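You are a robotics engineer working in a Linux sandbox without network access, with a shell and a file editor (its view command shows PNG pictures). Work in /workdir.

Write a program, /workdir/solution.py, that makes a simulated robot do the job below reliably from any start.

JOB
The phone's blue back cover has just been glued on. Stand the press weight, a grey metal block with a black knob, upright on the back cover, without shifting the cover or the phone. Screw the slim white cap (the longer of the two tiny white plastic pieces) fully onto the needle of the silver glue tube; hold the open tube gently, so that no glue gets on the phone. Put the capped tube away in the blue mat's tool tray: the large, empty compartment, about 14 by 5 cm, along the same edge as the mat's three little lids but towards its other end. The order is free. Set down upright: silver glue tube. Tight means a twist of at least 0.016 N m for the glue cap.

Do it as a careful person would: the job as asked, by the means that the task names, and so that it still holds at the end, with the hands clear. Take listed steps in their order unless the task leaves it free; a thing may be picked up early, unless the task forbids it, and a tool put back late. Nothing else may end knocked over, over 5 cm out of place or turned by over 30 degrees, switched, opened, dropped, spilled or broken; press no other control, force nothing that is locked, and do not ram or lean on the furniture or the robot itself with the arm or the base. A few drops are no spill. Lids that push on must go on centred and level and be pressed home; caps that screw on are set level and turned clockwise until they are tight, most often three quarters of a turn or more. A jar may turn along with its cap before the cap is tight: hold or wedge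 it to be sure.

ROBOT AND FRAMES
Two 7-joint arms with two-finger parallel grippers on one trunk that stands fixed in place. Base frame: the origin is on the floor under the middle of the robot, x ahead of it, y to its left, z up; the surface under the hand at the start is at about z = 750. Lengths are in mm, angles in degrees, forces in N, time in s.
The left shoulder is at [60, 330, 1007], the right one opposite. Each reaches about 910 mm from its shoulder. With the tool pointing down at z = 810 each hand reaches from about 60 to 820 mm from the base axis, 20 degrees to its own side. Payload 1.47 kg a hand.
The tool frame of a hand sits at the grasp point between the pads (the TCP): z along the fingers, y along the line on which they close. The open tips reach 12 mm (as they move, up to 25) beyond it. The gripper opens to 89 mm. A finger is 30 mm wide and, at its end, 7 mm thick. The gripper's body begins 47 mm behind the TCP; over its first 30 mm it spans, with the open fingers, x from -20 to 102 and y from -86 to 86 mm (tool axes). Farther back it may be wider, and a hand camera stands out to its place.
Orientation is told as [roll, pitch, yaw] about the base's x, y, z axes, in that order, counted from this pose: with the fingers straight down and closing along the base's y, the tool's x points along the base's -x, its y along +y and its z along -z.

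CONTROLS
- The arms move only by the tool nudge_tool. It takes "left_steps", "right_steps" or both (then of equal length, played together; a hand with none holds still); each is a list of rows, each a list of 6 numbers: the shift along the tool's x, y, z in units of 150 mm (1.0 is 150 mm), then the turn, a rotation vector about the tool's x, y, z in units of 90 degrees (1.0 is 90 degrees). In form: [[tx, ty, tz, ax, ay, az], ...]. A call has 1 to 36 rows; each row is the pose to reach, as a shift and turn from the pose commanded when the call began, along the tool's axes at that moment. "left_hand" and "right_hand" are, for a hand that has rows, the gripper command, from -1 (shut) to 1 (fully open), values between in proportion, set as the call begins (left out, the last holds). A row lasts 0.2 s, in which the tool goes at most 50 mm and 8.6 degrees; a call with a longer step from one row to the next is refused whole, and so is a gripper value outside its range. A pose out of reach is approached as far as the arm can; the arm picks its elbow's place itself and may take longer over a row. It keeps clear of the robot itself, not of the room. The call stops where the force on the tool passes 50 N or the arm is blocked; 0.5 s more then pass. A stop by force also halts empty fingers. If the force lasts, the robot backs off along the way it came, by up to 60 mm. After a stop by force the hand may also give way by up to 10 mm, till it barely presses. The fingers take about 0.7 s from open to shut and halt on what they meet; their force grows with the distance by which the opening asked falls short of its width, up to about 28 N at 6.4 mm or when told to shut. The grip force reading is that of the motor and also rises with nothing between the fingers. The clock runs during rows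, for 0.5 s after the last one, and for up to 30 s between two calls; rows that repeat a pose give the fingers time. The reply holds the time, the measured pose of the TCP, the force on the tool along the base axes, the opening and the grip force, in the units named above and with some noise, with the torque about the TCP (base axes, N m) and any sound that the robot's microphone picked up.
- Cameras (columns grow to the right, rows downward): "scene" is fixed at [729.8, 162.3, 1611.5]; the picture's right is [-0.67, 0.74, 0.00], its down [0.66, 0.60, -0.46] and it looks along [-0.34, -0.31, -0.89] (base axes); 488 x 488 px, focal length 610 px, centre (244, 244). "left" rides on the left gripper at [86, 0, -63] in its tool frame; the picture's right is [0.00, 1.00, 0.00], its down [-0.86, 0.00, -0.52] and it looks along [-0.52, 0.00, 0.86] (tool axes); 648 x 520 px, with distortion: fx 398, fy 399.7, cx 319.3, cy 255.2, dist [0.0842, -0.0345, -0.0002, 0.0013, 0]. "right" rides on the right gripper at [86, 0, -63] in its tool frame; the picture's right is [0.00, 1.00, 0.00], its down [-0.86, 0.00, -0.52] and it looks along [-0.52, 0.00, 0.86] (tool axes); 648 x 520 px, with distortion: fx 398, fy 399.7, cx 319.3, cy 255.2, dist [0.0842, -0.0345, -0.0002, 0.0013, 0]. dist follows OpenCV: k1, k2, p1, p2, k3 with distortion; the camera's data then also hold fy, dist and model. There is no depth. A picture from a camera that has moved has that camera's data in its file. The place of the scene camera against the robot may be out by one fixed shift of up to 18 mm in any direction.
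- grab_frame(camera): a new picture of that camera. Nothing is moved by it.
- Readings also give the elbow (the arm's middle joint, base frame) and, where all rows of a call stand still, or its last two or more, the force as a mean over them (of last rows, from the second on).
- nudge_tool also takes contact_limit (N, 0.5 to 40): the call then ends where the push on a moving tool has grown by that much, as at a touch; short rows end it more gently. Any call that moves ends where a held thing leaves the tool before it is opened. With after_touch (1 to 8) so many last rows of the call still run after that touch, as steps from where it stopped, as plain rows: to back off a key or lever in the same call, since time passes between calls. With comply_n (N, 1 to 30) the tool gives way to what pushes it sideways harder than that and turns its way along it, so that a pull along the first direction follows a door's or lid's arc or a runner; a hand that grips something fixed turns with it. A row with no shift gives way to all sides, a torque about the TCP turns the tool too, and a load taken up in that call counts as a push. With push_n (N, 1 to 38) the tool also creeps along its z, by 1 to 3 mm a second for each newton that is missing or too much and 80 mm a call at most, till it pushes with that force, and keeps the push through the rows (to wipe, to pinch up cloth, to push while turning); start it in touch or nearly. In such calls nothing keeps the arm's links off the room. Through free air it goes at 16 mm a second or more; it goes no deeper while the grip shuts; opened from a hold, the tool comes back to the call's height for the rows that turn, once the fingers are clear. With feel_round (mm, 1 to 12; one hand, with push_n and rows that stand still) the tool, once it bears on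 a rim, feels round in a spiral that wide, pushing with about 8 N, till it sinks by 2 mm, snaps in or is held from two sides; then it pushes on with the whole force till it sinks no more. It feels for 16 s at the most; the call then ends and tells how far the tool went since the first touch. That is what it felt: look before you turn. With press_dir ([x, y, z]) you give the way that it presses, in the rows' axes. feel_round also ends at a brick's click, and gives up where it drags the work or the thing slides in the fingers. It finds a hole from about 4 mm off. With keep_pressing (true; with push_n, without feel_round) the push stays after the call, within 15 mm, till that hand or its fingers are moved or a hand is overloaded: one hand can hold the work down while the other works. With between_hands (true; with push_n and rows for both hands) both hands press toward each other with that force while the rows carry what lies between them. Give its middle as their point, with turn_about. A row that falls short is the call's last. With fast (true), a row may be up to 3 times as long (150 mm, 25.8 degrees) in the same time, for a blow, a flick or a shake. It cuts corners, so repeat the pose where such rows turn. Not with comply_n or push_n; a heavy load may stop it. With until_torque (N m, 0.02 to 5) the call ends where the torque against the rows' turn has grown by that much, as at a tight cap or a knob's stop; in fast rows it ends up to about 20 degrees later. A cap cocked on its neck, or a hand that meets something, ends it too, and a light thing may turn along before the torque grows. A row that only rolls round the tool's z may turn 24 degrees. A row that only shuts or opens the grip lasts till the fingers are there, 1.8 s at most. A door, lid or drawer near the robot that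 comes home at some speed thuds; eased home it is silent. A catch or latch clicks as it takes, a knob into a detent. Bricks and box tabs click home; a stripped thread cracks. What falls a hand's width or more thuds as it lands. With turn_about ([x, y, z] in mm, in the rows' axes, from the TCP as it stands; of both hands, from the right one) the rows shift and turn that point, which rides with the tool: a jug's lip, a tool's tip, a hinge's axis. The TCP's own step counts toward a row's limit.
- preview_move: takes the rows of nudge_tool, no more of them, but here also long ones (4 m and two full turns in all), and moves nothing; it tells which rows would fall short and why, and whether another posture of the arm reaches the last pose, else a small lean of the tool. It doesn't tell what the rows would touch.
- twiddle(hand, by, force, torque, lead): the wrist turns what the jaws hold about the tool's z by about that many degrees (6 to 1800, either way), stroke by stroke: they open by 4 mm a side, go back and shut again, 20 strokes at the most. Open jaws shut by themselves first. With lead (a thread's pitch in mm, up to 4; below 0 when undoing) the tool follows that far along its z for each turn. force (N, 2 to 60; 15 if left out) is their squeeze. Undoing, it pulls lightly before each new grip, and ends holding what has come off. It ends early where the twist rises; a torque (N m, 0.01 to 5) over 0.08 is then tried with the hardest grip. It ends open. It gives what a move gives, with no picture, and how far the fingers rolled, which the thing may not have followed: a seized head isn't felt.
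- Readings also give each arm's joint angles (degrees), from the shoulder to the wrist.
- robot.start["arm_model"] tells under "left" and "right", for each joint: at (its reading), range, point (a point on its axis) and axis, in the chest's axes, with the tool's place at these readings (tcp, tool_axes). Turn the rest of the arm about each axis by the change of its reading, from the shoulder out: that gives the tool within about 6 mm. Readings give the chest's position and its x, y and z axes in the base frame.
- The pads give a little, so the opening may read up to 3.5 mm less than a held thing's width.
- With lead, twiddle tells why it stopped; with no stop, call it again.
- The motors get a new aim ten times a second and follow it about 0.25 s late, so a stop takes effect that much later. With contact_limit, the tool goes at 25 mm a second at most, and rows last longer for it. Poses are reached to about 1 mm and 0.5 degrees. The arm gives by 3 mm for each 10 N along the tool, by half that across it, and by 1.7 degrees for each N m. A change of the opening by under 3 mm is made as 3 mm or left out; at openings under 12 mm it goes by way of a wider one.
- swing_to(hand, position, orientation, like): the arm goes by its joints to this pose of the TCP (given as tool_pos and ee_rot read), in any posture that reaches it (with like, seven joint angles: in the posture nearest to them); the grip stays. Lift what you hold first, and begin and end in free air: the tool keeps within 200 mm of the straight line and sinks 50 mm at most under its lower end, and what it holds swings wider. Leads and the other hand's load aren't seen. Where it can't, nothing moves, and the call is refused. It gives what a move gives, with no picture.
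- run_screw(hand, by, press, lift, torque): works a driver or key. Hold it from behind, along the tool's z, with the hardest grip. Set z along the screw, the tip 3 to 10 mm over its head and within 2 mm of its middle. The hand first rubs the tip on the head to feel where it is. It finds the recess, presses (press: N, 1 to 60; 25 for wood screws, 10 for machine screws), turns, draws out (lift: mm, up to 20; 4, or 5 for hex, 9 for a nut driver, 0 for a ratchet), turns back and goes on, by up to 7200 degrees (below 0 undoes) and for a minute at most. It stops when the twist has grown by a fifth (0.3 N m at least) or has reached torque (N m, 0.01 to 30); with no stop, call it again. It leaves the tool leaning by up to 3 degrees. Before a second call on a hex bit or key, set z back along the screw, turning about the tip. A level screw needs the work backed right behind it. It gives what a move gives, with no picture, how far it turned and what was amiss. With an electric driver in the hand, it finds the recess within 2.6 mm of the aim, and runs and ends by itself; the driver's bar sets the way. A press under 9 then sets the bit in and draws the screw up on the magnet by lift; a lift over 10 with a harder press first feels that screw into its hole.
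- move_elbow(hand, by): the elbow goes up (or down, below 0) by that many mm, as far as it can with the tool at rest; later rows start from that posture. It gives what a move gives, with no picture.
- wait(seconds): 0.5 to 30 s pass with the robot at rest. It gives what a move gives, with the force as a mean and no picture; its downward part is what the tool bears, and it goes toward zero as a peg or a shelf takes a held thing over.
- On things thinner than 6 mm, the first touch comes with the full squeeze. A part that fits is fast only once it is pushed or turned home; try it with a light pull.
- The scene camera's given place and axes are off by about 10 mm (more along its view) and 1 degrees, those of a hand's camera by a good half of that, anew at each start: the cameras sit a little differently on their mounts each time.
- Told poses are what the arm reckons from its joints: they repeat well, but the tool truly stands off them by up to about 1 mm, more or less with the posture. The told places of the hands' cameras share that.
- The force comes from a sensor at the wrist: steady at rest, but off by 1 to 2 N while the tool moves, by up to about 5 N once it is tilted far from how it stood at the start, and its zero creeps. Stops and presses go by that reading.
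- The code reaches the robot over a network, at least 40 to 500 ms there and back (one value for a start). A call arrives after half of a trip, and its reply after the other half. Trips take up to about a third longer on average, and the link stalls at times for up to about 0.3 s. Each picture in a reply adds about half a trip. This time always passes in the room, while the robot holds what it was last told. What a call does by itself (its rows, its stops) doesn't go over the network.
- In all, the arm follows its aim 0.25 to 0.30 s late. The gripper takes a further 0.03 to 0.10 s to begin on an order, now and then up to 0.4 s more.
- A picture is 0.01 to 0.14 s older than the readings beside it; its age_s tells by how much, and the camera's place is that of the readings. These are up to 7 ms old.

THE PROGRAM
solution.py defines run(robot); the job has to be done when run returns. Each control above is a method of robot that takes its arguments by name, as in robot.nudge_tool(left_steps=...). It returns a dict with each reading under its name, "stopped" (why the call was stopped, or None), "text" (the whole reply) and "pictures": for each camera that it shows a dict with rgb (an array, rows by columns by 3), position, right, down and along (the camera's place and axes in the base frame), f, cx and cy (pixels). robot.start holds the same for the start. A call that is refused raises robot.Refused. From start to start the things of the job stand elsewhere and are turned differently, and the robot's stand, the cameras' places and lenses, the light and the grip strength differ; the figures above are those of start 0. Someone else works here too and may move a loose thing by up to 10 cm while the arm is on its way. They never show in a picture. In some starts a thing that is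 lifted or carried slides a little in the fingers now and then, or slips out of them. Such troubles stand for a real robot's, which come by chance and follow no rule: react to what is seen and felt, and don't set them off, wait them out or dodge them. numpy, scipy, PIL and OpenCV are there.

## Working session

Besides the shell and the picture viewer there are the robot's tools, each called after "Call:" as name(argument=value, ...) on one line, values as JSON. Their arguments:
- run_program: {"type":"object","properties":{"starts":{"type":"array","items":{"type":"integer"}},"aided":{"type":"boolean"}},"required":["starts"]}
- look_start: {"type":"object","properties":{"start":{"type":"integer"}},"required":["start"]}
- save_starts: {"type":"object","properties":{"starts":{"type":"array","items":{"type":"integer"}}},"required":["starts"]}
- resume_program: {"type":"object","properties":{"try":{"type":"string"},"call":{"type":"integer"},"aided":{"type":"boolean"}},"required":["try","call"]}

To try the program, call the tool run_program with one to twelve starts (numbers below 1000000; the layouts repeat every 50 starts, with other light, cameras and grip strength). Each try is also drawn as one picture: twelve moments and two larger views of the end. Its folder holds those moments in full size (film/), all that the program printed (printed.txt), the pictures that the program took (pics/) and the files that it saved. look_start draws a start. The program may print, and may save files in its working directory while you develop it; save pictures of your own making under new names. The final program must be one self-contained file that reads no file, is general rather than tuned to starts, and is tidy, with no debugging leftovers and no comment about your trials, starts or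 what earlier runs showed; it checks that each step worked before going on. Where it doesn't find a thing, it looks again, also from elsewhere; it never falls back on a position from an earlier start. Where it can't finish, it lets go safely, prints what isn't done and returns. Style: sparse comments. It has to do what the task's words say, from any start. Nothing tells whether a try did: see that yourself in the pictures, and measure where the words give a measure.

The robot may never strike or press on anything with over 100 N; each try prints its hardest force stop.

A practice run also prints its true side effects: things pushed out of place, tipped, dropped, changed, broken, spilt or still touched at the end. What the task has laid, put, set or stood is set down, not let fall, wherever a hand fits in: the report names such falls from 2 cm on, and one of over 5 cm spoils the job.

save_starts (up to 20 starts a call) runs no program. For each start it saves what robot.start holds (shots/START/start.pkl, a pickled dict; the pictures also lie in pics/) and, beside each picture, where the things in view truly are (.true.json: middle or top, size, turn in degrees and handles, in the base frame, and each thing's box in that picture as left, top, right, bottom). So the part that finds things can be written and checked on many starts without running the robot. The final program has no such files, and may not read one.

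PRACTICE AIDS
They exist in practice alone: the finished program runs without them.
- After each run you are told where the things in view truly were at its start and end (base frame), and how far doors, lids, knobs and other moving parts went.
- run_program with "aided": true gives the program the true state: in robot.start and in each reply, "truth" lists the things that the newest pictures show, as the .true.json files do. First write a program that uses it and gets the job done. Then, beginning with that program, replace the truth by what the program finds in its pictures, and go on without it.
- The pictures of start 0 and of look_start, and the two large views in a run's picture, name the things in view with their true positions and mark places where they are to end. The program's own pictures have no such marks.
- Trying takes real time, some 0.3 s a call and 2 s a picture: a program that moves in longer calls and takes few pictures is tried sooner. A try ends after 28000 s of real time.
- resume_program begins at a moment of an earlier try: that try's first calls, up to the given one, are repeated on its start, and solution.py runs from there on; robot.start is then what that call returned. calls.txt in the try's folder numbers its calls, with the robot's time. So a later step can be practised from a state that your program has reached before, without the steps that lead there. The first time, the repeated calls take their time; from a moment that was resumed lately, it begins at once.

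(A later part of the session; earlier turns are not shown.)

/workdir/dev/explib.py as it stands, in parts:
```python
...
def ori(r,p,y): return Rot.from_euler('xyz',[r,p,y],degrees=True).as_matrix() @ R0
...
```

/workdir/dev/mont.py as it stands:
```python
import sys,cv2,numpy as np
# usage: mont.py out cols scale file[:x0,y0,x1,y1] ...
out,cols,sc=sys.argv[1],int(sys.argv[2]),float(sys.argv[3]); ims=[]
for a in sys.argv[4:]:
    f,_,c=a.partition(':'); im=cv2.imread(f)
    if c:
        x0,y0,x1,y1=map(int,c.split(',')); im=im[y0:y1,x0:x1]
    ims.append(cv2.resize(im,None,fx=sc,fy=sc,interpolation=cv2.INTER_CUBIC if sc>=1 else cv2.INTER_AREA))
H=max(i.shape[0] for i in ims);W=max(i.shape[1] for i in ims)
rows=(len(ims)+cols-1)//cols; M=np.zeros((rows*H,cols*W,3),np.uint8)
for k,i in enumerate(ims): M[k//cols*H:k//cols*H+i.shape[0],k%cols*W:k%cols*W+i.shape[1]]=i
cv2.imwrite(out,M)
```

```bash
cd /workdir; python3 - <<'EOF'
import re
for l in open('runs/023_start1/printed.txt'):
    l=re.sub(r"'truth': \[.*\], 'pictures'","'pictures'",l)
    print(l[:900].rstrip())
import pickle,cv2
D=pickle.load(open('runs/023_start1/data.pkl','rb'))
for i,d in enumerate(D): cv2.imwrite(f'pics/d{i:02d}.png',d['pic']['rgb'][:,:,::-1])
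print([(i,d['h'][0],d['tag'],d['w']) for i,d in enumerate(D)])
EOF
rm -f pics/m.png; python3 dev/mont.py pics/m.png 2 1 pics/d00.png pics/d01.png pics/d10.png pics/d14.png
```

```text
sw t 2.1 left [399.5, 380.4, 999.8] [-0.2, 0.0, 90.1] F [0.0, -0.2, -0.4] T [0.03, 0.0, 0.0] w 88.9 g 0.1 q [24.9, -30.0, -28.0, 136.1, -14.3, 71.3, -85.1]
sw t 6.1 right [430.1, -249.5, 1019.9] [0.2, -0.1, -135.1] F [-0.1, 0.0, 0.2] T [0.0, -0.02, 0.0] w 88.9 g 0.1 q [29.5, -19.9, -14.8, 127.5, -5.5, 71.9, -27.7]
dict_keys(['stopped', 'text', 'taken', 'truth', 'pictures'])
{'stopped': None, 'text': 'right hand would fall short: row 5, 6 (row 5: the arm is stretched; short by 40.0 mm and 7.0 degrees; no clear posture reaches the last pose from here)', 'right hand would fall short': 'row 5, 6 (row 5: the arm is stretched; short by 40.0 mm and 7.0 degrees; no clear posture reaches the last pose from here)', 'pictures': {}}
{'stopped': None, 'text': 'every row is in reach', 'every row is in reach': '', 'pictures': {}}
[(0, 'r', 'over', 88.9), (1, 'r', 'tile', 88.9), (2, 'r', 'tile', 88.9), (3, 'r', 'tile', 88.9), (4, 'r', 'tile', 88.9), (5, 'r', 'cal', 88.9), (6, 'r', 'cal', 88.9), (7, 'r', 'cal', 88.9), (8, 'r', 'cal', 88.9), (9, 'r', 'cal', 88.9), (10, 'r', 'fing', 88.9), (11, 'r', 'fing', 59.8), (12, 'r', 'fing', 39.9), (13, 'r', 'fing', 19.9), (14, 'r', 'fing', 0.0), (15, 'l', 'cal', 88.9), (16, 'l', 'cal', 88.9), (17, 'l', 'cal', 88.9), (18, 'l', 'cal', 88.9), (19, 'l', 'cal', 88.9), (20, 'l', 'fing', 88.9), (21, 'l', 'fing', 59.8), (22, 'l', 'fing', 39.9), (23, 'l', 'fing', 19.9), (24, 'l', 'fing', 0.0)]
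```

View /workdir/pics/m.png

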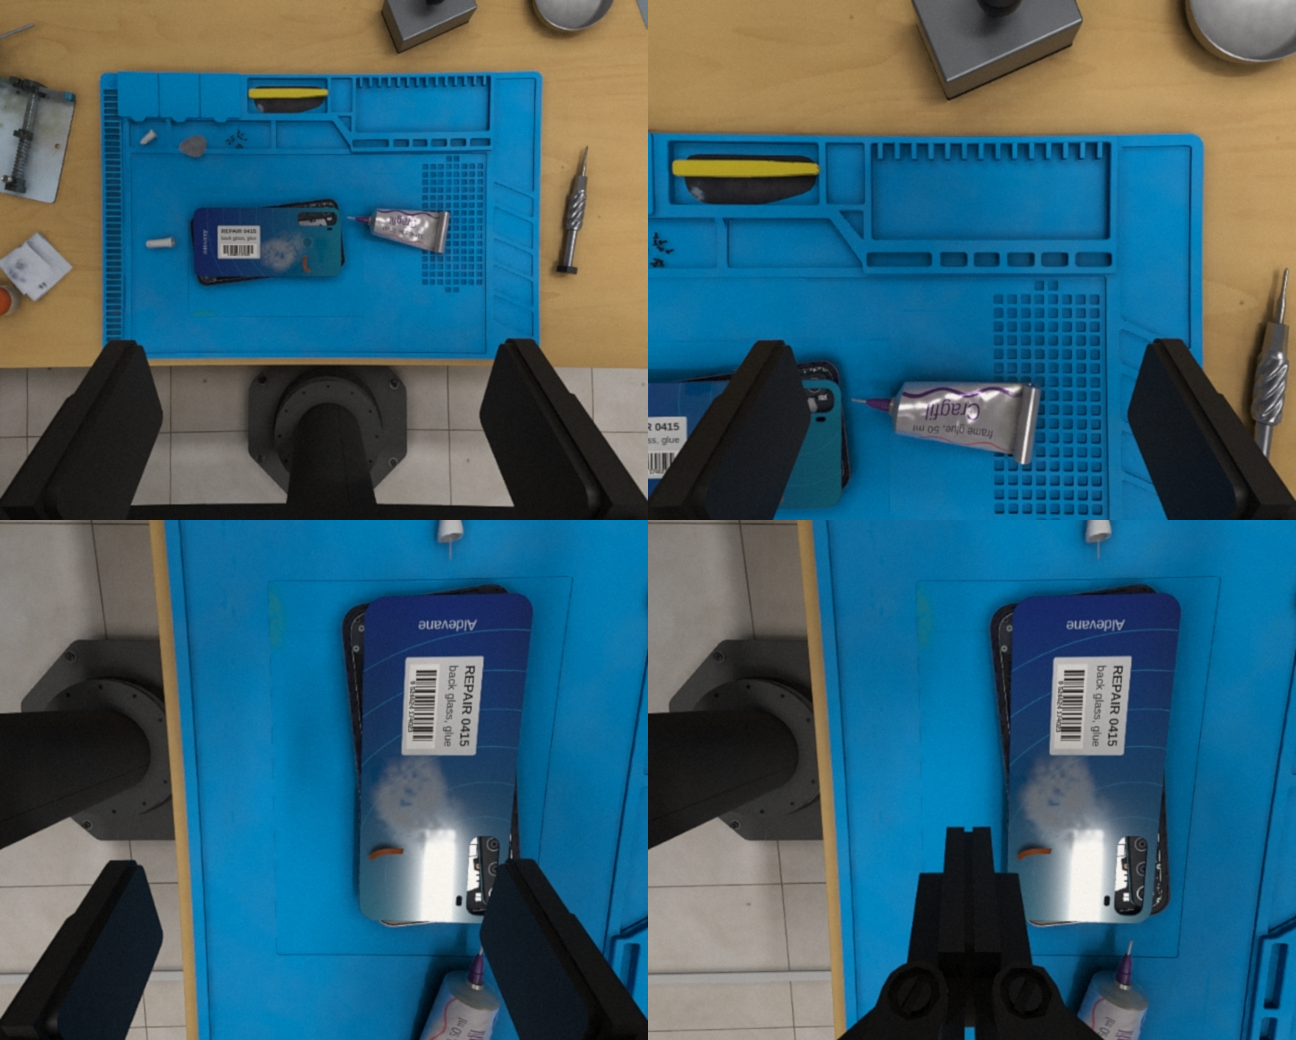

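```bash
cd /workdir; cat > dev/handeye.py <<'EOF'
import pickle,numpy as np,sys,cv2
sys.path.insert(0,'dev')
from explib import ori
from scipy.spatial.transform import Rotation as Rot
from scipy.optimize import least_squares
A=np.radians(31.12)
RC=np.array([[0,1,0],[-np.cos(A),0,-np.sin(A)],[-np.sin(A),0,np.cos(A)]]).T; PC=np.array([86.,0,-63.3])
def solve(D,h,lens):
    V=[d for d in D if d['h']==h and (d['tag']!='fing' or d['w']>80)]
    p=V[0]['pic']; K=np.array([[p['f'],0,p['cx']],[0,p['fy'],p['cy']],[0,0,1]]); dist=np.array(p['dist'])
    sift=cv2.SIFT_create(4000,contrastThreshold=0.015); F=[]
    for d in V:
        k,des=sift.detectAndCompute(cv2.cvtColor(d['pic']['rgb'],cv2.COLOR_RGB2GRAY),None)
        uv=np.array([q.pt for q in k])-0.25; xy=cv2.undistortPoints(uv[:,None],K,dist)[:,0]; F.append((xy,des))
    def rays(x,i,xy):
        R=ori(*V[i]['rot']); Rc=R@RC@Rot.from_rotvec(x[3:6],degrees=True).as_matrix()
        r2=(xy**2).sum(1)[:,None]
        if lens: xy=xy*(1+x[6]/100+x[7]/100*r2)
        d=np.c_[xy,np.ones(len(xy))]@Rc.T; return np.array(V[i]['pos'])+R@(PC+x[:3]),d/np.linalg.norm(d,axis=1)[:,None]
    M=[]; x=np.zeros(8)
    for i in range(len(V)):
        for j in range(i):
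            m=[a for a,b in cv2.BFMatcher().knnMatch(F[i][1],F[j][1],2) if a.distance<0.75*b.distance]
            a=F[i][0][[q.queryIdx for q in m]]; b=F[j][0][[q.trainIdx for q in m]]
            if len(a)<3: continue
            (o1,d1),(o2,d2)=rays(x,i,a),rays(x,j,b)
            g1=o1+d1*((760-o1[2])/d1[:,2:]); g2=o2+d2*((760-o2[2])/d2[:,2:]); ok=np.linalg.norm(g1-g2,axis=1)<25
            if ok.sum()>5: M.append((i,j,a[ok],b[ok]))
    def res(x):
        out=[]
        for i,j,a,b in M:
            (o1,d1),(o2,d2)=rays(x,i,a),rays(x,j,b); n=np.cross(d1,d2); out.append((n@(o2-o1))/np.maximum(np.linalg.norm(n,axis=1),0.1))
        return np.r_[np.concatenate(out),x[6:]*0.01]
    s=least_squares(res,x,loss='cauchy',f_scale=0.4); x=s.x
    Z=[]
    for i,j,a,b in M:
        (o1,d1),(o2,d2)=rays(x,i,a),rays(x,j,b)
        for u,v in zip(d1,d2):
            t=np.linalg.lstsq(np.c_[u,-v],o2-o1,rcond=None)[0]; P=o1+u*t[0]
            if np.linalg.norm(P-o2-v*t[1])<0.7 and abs(P[0]-484)<25 and abs(P[1]-100)<30: Z.append(P[2])
    print(h,'lens' if lens else '',len(s.fun),np.round(x,2),'med res',np.median(abs(s.fun)).round(2),'cover z',np.median(Z).round(1),len(Z))
    return x
if __name__=='__main__':
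    D=pickle.load(open(sys.argv[1],'rb'))
    for h in ('right','left'):
        print([np.round(ori(*d['rot']).T@(np.array(d['pic']['position'])-d['pos']),1).tolist() for d in D if d['h']==h][:8])
        solve(D,h,False); solve(D,h,True)
EOF
python3 dev/handeye.py runs/023_start1/data.pkl
python3 - <<'EOF'
import cv2,numpy as np
ims=[]
for n,(x0,x1) in (('d10',(0,220)),('d12',(150,370)),('d14',(210,430))):
    im=cv2.imread(f'/workdir/pics/{n}.png')[290:520,x0:x1]; im=(255*(im/255.)**0.5).astype(np.uint8); ims.append(cv2.resize(im,None,fx=2.4,fy=2.4,interpolation=cv2.INTER_CUBIC))
cv2.imwrite('/workdir/pics/m.png',np.hstack(ims))
EOF
```

```text
[[86.6, -1.1, -64.5], [86.8, -0.6, -64.6], [86.3, -0.9, -64.4], [86.5, -0.9, -64.8], [86.3, -1.4, -64.2], [87.2, -1.1, -63.5], [85.7, -1.1, -64.0], [87.7, -0.3, -63.2]]
right  2986 [-1.43 -0.79 -0.98 -0.35  0.17  0.25  0.    0.  ] med res 0.24 cover z 762.8 1267
right lens 2986 [-1.56 -0.79 -0.82 -0.34  0.18  0.24 -0.03  0.4 ] med res 0.23 cover z 762.8 1269
[[85.7, -0.8, -64.0], [86.2, -1.2, -63.5], [85.5, 0.0, -64.2], [85.4, 0.4, -63.0], [86.0, 0.8, -63.8], [85.2, 0.5, -63.9], [85.2, 0.5, -63.8], [85.2, 0.5, -63.8]]
left  1249 [  6.55  -0.74 -10.83   0.29   0.35   0.19   0.     0.  ] med res 0.22 cover z 762.5 401
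left lens 1249 [  6.74  -0.65 -11.26   0.31   0.33   0.2   -0.16  -0.41] med res 0.22 cover z 762.5 401
```

View /workdir/pics/m.png

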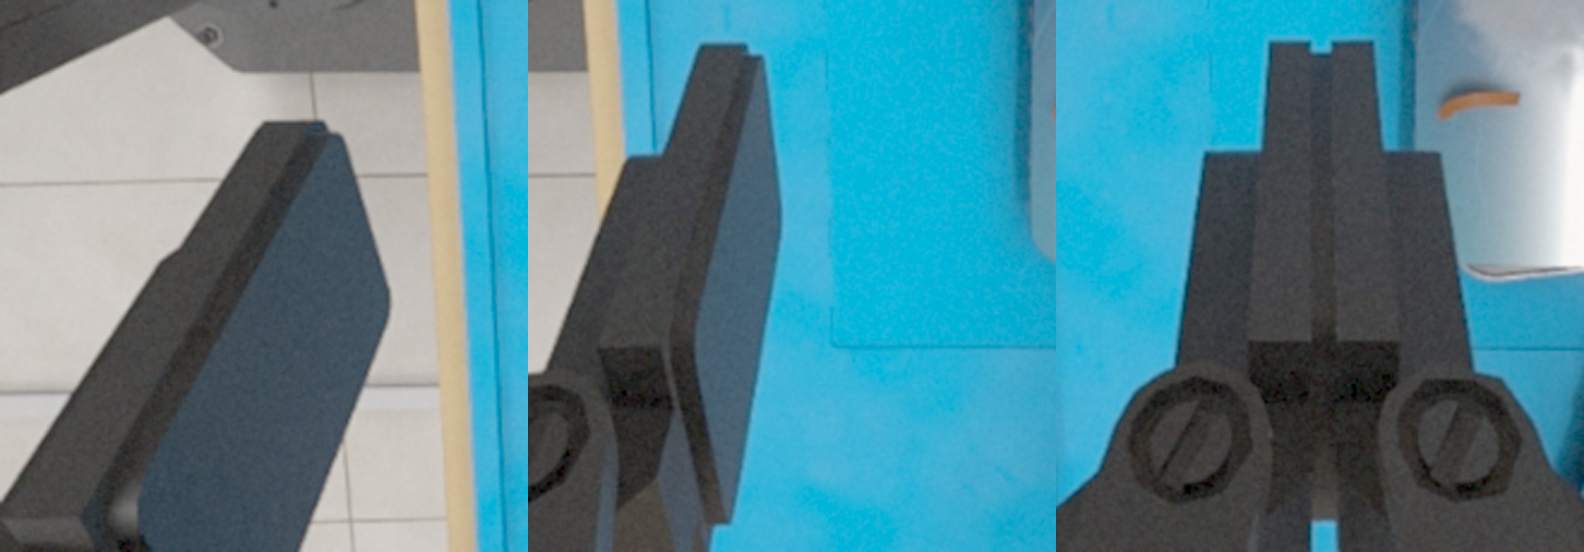

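```bash
cd /workdir; cat > dev/fing.py <<'EOF'
import pickle,numpy as np,sys,cv2
sys.path.insert(0,'dev')
from handeye import *
from scipy.ndimage import map_coordinates as mc
D=[d for d in pickle.load(open('runs/023_start1/data.pkl','rb')) if d['tag']=='fing']
X={'right':[-1.43,-0.79,-0.98,-0.35,0.17,0.25],'left':[6.55,-0.74,-10.83,0.29,0.35,0.19]}
def proj(p,x,P):
    Rc=RC@Rot.from_rotvec(x[3:6],degrees=True).as_matrix(); q=(P-PC-x[:3])@Rc
    K=np.array([[p['f'],0,p['cx']],[0,p['fy'],p['cy']],[0,0,1]])
    return cv2.projectPoints(q,np.zeros(3),np.zeros(3),K,np.array(p['dist']))[0][:,0]
names='xn yo xf dp r zr yr z89 z60 z40 z20 z0'.split(); m0=np.array([15,7,-14,0.7,9,20,14,12,20,23,24,24.])
def segs(m,w):
    xn,yo,xf,dp,r,zr,yr=m[:7]; z=m[7+int(np.argmin(abs(np.array([89,60,40,20,0])-w)))]; a=w/2; S=[]
    for s in (-1,1):
        ins=np.array([0,s*(a+4),z-12.])
        L=[((xn,a+2.5,z),(xn,a+6,z)),((xn,a+yo,z-2),(xn,a+yo,z-14))]
        if w>30: L+=[((11,a,z-dp),(-11,a,z-dp)),((xf,a,z-4),(xf,a,z-30))]
        if w<30: L+=[((r,a+9.5,z-zr),(r,a+12.5,z-zr)),((r,a+yr,z-zr-2),(r,a+yr,z-zr-20))]
        for A_,B_ in L: S.append((np.array(A_)*[1,s,1],np.array(B_)*[1,s,1],ins))
    return S
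def pts(m,d,x):
    U=[];N=[]
    for A_,B_,ins in segs(m,d['w']):
        u=proj(d['pic'],x,np.linspace(A_,B_,8)); t=u[-1]-u[0]; n=np.array([t[1],-t[0]])/np.linalg.norm(t)
        if n@(u[0]-proj(d['pic'],x,ins[None])[0])<0: n=-n
        U.append(u);N.append(np.tile(n,(8,1)))
    return np.vstack(U),np.vstack(N)
m=m0.copy(); XX={h:np.array(v) for h,v in X.items()}
for rad in (12,6,3,3):
    obs=[]
    for d in D:
        g=cv2.GaussianBlur(d['pic']['rgb'].max(2).astype(np.float32),(0,0),0.8); U,N=pts(m,d,XX[d['h']]); t=np.arange(-rad,rad+.01,0.1)
        Q=U[:,None]+N[:,None]*t[:,None]; pr=mc(g,[Q[...,1],Q[...,0]],order=3); gr=np.gradient(pr,axis=1); k=gr.argmax(1)
        obs.append((U+N*t[k][:,None],gr.max(1)>1.0))
    def res(m):
        o=[]
        for d,(E,ok) in zip(D,obs):
            U,N=pts(m,d,XX[d['h']]); o.append(((U-E)*N).sum(1)*ok)
        return np.r_[np.concatenate(o),0.05*(m-m0)]
    s=least_squares(res,m,loss='cauchy',f_scale=0.7); m=s.x; print(dict(zip(names,np.round(m,2).tolist())),np.median(abs(s.fun)).round(2))
ims=[]
for d,(E,ok) in zip(D,obs):
    U,N=pts(m,d,XX[d['h']]); print(d['h'],d['w'],np.round(np.median((((U-E)*N).sum(1)).reshape(-1,8),1),1))
    if d['h']=='left' and d['w'] in (88.9,39.9,0):
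        im=cv2.resize(d['pic']['rgb'][:,:,::-1],None,fx=2,fy=2)
        for u in U: cv2.circle(im,tuple(np.round(u*2+.5).astype(int)),1,(0,0,255),-1)
        ims.append(im[600:1000])
cv2.imwrite('pics/m.png',np.vstack(ims))
EOF
python3 dev/fing.py
```

```text
{'xn': 16.65, 'yo': 6.45, 'xf': -14.91, 'dp': -2.15, 'r': 15.54, 'zr': 20.28, 'yr': 11.82, 'z89': 8.3, 'z60': 16.95, 'z40': 19.98, 'z20': 21.03, 'z0': 20.19} 0.39
{'xn': 16.96, 'yo': 6.33, 'xf': -14.97, 'dp': -2.52, 'r': 15.47, 'zr': 20.21, 'yr': 11.82, 'z89': 7.96, 'z60': 16.59, 'z40': 19.61, 'z20': 20.65, 'z0': 19.81} 0.39
{'xn': 16.98, 'yo': 6.33, 'xf': -15.0, 'dp': -2.55, 'r': 15.38, 'zr': 20.67, 'yr': 11.83, 'z89': 7.92, 'z60': 16.56, 'z40': 19.57, 'z20': 20.6, 'z0': 19.78} 0.38
{'xn': 16.97, 'yo': 6.33, 'xf': -14.99, 'dp': -2.54, 'r': 15.34, 'zr': 20.57, 'yr': 11.83, 'z89': 7.94, 'z60': 16.58, 'z40': 19.59, 'z20': 20.64, 'z0': 19.79} 0.38
right 88.9 [-0.4 -0.5  1.1  2.  -0.2  2.1 -0.7 -0.3]
right 59.8 [-0.2 -1.6  1.3  2.  -0.3  0.9 -0.5 -0.4]
right 39.9 [-0.3 -2.1  1.3  1.8 -0.2  0.6 -0.7 -0.7]
right 19.9 [-0.2 -2.7  1.2 -0.9 -0.3 -0.2  1.6  2.9]
right 0.0 [-0.2  0.3  0.8 -1.4 -0.3  3.   2.6  2.4]
left 88.9 [ 0.5  1.7 -0.5 -0.5  0.   0.5  0.1  0.5]
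left 59.8 [ 0.3  0.4 -0.3 -0.2  0.2 -0.6  0.4  0.7]
left 39.9 [ 0.3 -0.2 -0.3 -0.2  0.1 -1.   0.3  0.7]
left 19.9 [ 0.4 -1.  -0.4  0.4  0.2 -1.6 -2.7 -0.1]
left 0.0 [ 0.2  1.8  2.4  0.3  0.2  1.   1.2 -0.2]
```

View /workdir/pics/m.png

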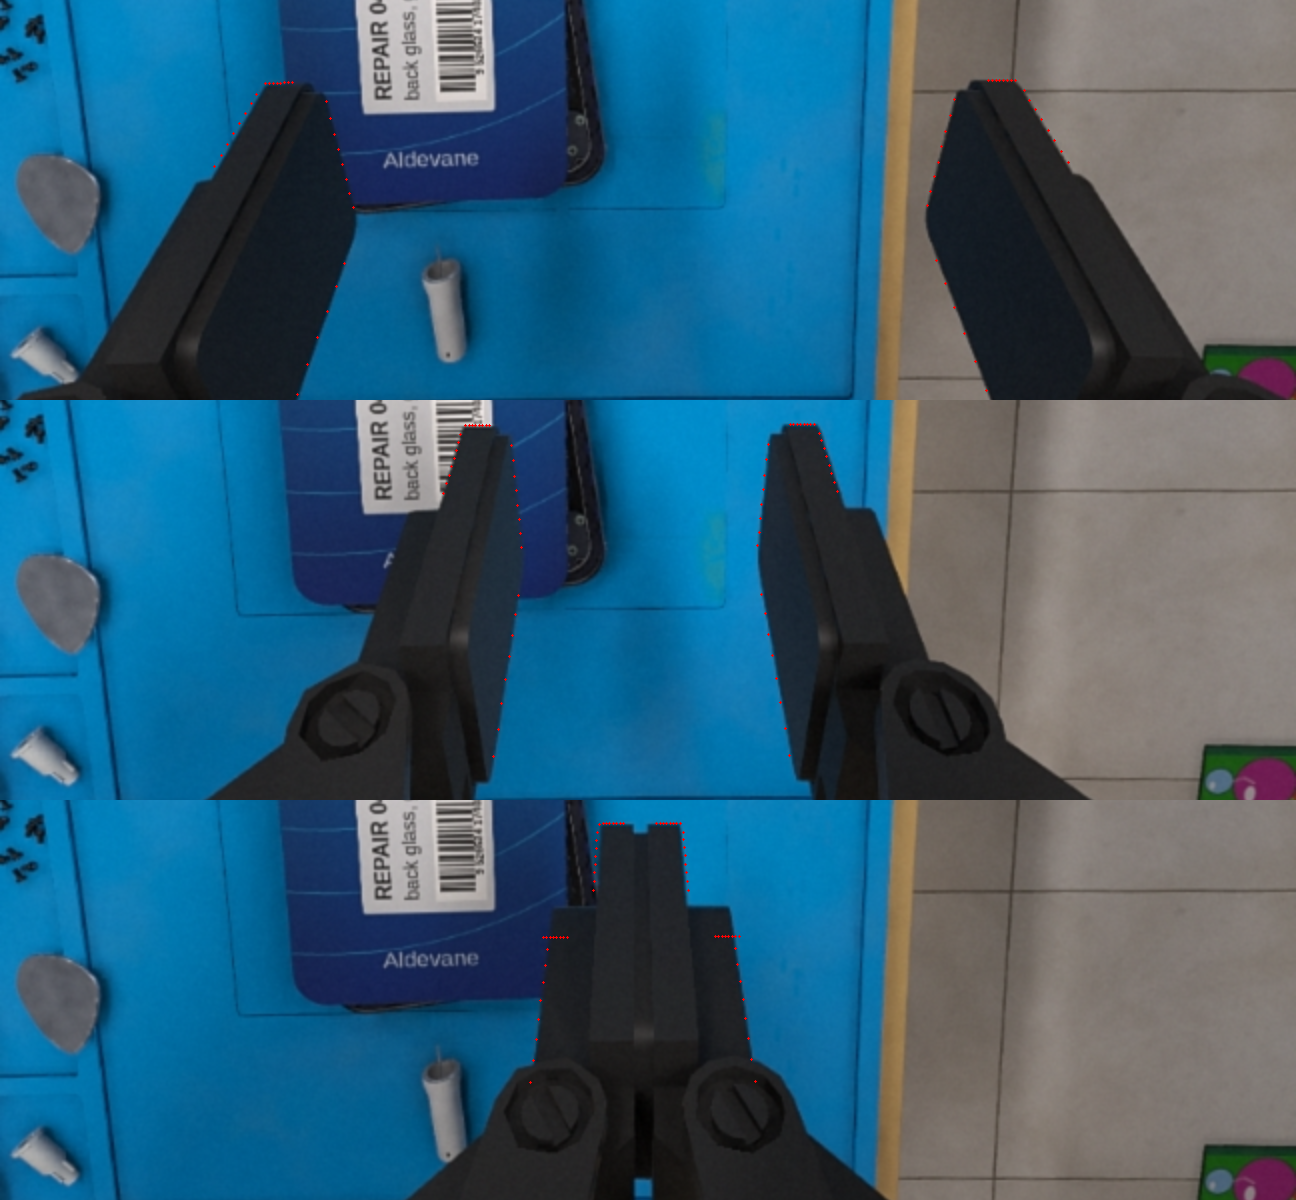

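```bash
cd /workdir; cat > dev/fing2.py <<'EOF'
import pickle,numpy as np,sys,cv2
sys.path.insert(0,'dev')
from handeye import RC,PC
from scipy.spatial.transform import Rotation as Rot
from scipy.optimize import least_squares
from scipy.ndimage import map_coordinates as mc
def proj(p,x,P):
    q=(P-PC-x[...,None,:3])@(RC@Rot.from_rotvec(x.reshape(-1,6)[0,3:],degrees=True).as_matrix())
    a=q[...,:2]/q[...,2:]; r2=(a**2).sum(-1,keepdims=True); k=p['dist']
    t=np.stack([2*k[2]*a[...,0]*a[...,1]+k[3]*(r2[...,0]+2*a[...,0]**2),k[2]*(r2[...,0]+2*a[...,1]**2)+2*k[3]*a[...,0]*a[...,1]],-1)
    return (a*(1+k[0]*r2+k[1]*r2**2)+t)*[p['f'],p['fy']]+[p['cx'],p['cy']]
names='xn z yo yo2 xf zp ya yr yr2'.split(); m0=np.array([15,11,7,7,-14.3,10.5,0,12,12.]); sm=np.array([.3,2,1,1,1,2,.1,2,2])
def model(m):
    xn,z,yo,yo2,xf,zp,ya,yr,yr2=m; a=44.45
    L=[((xn,a+2.5,z),(xn,a+5.7,z)),((xn,a+yo,z-2),(xn,a+yo2,z-16)),((11,a+ya,zp),(-11,a+ya,zp)),((xf,a+ya,zp-4),(xf,a+ya,zp-30))]
    P=np.vstack([np.linspace(A,B,10) for A,B in L]); return np.vstack([P,P*[1,-1,1]])
def normals(p,m):
    U=proj(p,np.zeros(6),model(m)).reshape(-1,10,2); t=U[:,-1]-U[:,0]; n=t[:,::-1]*[1,-1]/np.linalg.norm(t,axis=1)[:,None]
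    c=proj(p,np.zeros(6),np.array([[0,47,-8.]]*4+[[0,-47,-8.]]*4)); n*=np.sign(((U[:,0]-c)*n).sum(1))[:,None]; return np.repeat(n,10,0)
def edges(p,g,x,m,N,rad):
    U=proj(p,x,model(m)); t=np.arange(-rad,rad+.01,0.1); Q=U[:,None]+N[:,None]*t[:,None]
    gr=np.gradient(mc(g,[Q[...,1],Q[...,0]],order=3,prefilter=False),axis=1); return U+N*t[gr.argmax(1)][:,None],gr.max(1)>0.8
def calib(p,m):
    g=cv2.GaussianBlur(p['rgb'].max(2).astype(np.float32),(0,0),0.7); N=normals(p,m); P=model(m)
    G=np.stack(np.meshgrid(*[np.arange(-18,18.1,1.2)]*3,0,0,0),-1).reshape(-1,6); U=proj(p,G,P); lg=np.log(g+15)
    def at(Q): Q=np.rint(Q).astype(int); return lg[Q[...,1].clip(0,519),Q[...,0].clip(0,647)]
    sc=np.clip(at(U+3*N)-at(U-3*N),-0.3,0.5).mean(1); x=G[sc.argmax()]
    for rad in (6,3):
        E,ok=edges(p,g,x,m,N,rad)
        s=least_squares(lambda x:np.r_[((proj(p,x,P)-E)*N).sum(1)*ok/0.5,x[3:]/0.3],x,loss='cauchy'); x=s.x
    return x,E,ok,N,sc.max(),(ok&(abs(s.fun[:-3])<2)).mean()
if __name__=='__main__':
    pics=[pickle.load(open(f'shots/{s}/start.pkl','rb'))['pictures'][h] for s in range(40) for h in('left','right')]
    m=m0.copy(); m[1]=10; m[2:4]=6.5
    for it in range(3):
        C=[calib(p,m) for p in pics]; X=np.array([c[0] for c in C]); q=np.array([c[4:] for c in C]); good=q[:,1]>0.6
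        print('good',good.sum(),'mean',X[good].mean(0).round(2),'sd',X[good].std(0).round(2),'max',abs(X[good]).max(0).round(1),'q',np.percentile(q,[0,10,50],axis=0).round(2).tolist())
        I=np.where(good)[0]
        def res(v):
            mm=v[:9]; P=model(mm); o=[(mm-m0)/sm*3]
            for k,i in enumerate(I):
                x=v[9+6*k:15+6*k]; o+=[((proj(pics[i],x,P)-C[i][1])*C[i][3]).sum(1)*C[i][2]/0.5,x[3:]/0.3,x[:3]/5]
            return np.concatenate(o)
        S=np.zeros((9+86*len(I),9+6*len(I)),bool); S[:,:9]=1
        for k in range(len(I)): S[9+86*k:95+86*k,9+6*k:15+6*k]=1
        s=least_squares(res,np.r_[m,X[I].ravel()],loss='cauchy',jac_sparsity=S,max_nfev=40); m=s.x[:9]
        r=s.fun[9:].reshape(-1,86)[:,:80]*0.5
        print(dict(zip(names,m.round(2).tolist())),np.median(abs(r)).round(2),np.median(r,0)[:40].round(1))
    np.save('dev/fm.npy',m); print(X[2:4].round(2))
EOF
time python3 dev/fing2.py
```

```text
good 22 mean [ 1.19  0.5  -3.58 -0.69 -0.2   0.21] sd [3.67 4.68 4.67 0.77 0.76 0.41] max [ 8.   9.4 14.3  2.6  2.   1.3] q [[0.3, 0.41], [0.36, 0.49], [0.43, 0.57]]
{'xn': 15.11, 'z': 9.93, 'yo': 7.04, 'yo2': 7.0, 'xf': -14.6, 'zp': 10.38, 'ya': -0.17, 'yr': 12.0, 'yr2': 12.0} 0.2 [ 0.1  0.1  0.1  0.   0.   0.   0.   0.   0.1  0.   0.1  0.1  0.   0.
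 -0.  -0.   0.   0.   0.   0.  -0.  -0.1  0.   0.   0.2  0.1  0.1  0.2
  0.   0.  -0.1 -0.2 -0.2 -0.1  0.   0.  -0.   0.1  0.   0. ]
good 80 mean [-0.61 -0.27  0.5  -0.28  0.06  0.03] sd [4.47 3.33 6.25 0.32 0.34 0.35] max [11.1  8.2 16.1  1.1  1.1  0.9] q [[0.35, 0.64], [0.39, 0.75], [0.45, 0.85]]
{'xn': 15.18, 'z': 9.84, 'yo': 7.01, 'yo2': 7.09, 'xf': -14.71, 'zp': 10.44, 'ya': -0.18, 'yr': 12.0, 'yr2': 12.0} 0.09 [ 0.   0.   0.   0.   0.   0.   0.   0.   0.   0.  -0.  -0.  -0.   0.
 -0.   0.   0.   0.   0.  -0.6 -0.2 -0.1 -0.1 -0.1 -0.   0.   0.   0.1
  0.1  0.1 -0.  -0.1 -0.1 -0.  -0.   0.   0.   0.   0.   0. ]
good 80 mean [-0.84 -0.33  0.2  -0.07  0.09  0.02] sd [4.48 3.29 6.25 0.25 0.32 0.34] max [11.1  7.5 15.6  0.7  0.9  0.8] q [[0.34, 0.7], [0.39, 0.76], [0.45, 0.86]]
{'xn': 15.21, 'z': 9.81, 'yo': 7.02, 'yo2': 7.07, 'xf': -14.73, 'zp': 10.47, 'ya': -0.18, 'yr': 12.0, 'yr2': 12.0} 0.08 [ 0.   0.  -0.  -0.  -0.   0.   0.   0.   0.   0.  -0.  -0.  -0.  -0.
  0.   0.   0.   0.   0.  -0.7 -0.1 -0.1 -0.  -0.   0.  -0.   0.   0.
  0.1  0.1  0.  -0.  -0.  -0.   0.  -0.   0.   0.   0.   0. ]
[[  6.71  -1.29 -10.04  -0.     0.54   0.18]
 [ -2.18  -0.17  -0.73  -0.19   0.02   0.23]]
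real	1m11.781s
user	0m59.972s
sys	0m11.223s
```

```bash
cd /workdir; rm -f pics/m.png; python3 dev/mont.py pics/m.png 6 0.4 $(for s in 2 3 4 5 6 7 8 9 10 11 12 13 14 15 16 17 18 19 20 21 22 23 24 25 26 27 28 29 30 31; do h=right; [ $((s%3)) = 0 ] && h=left; echo shots/$s/pics/000_$h.png; done)
```

```text
(no output)
```

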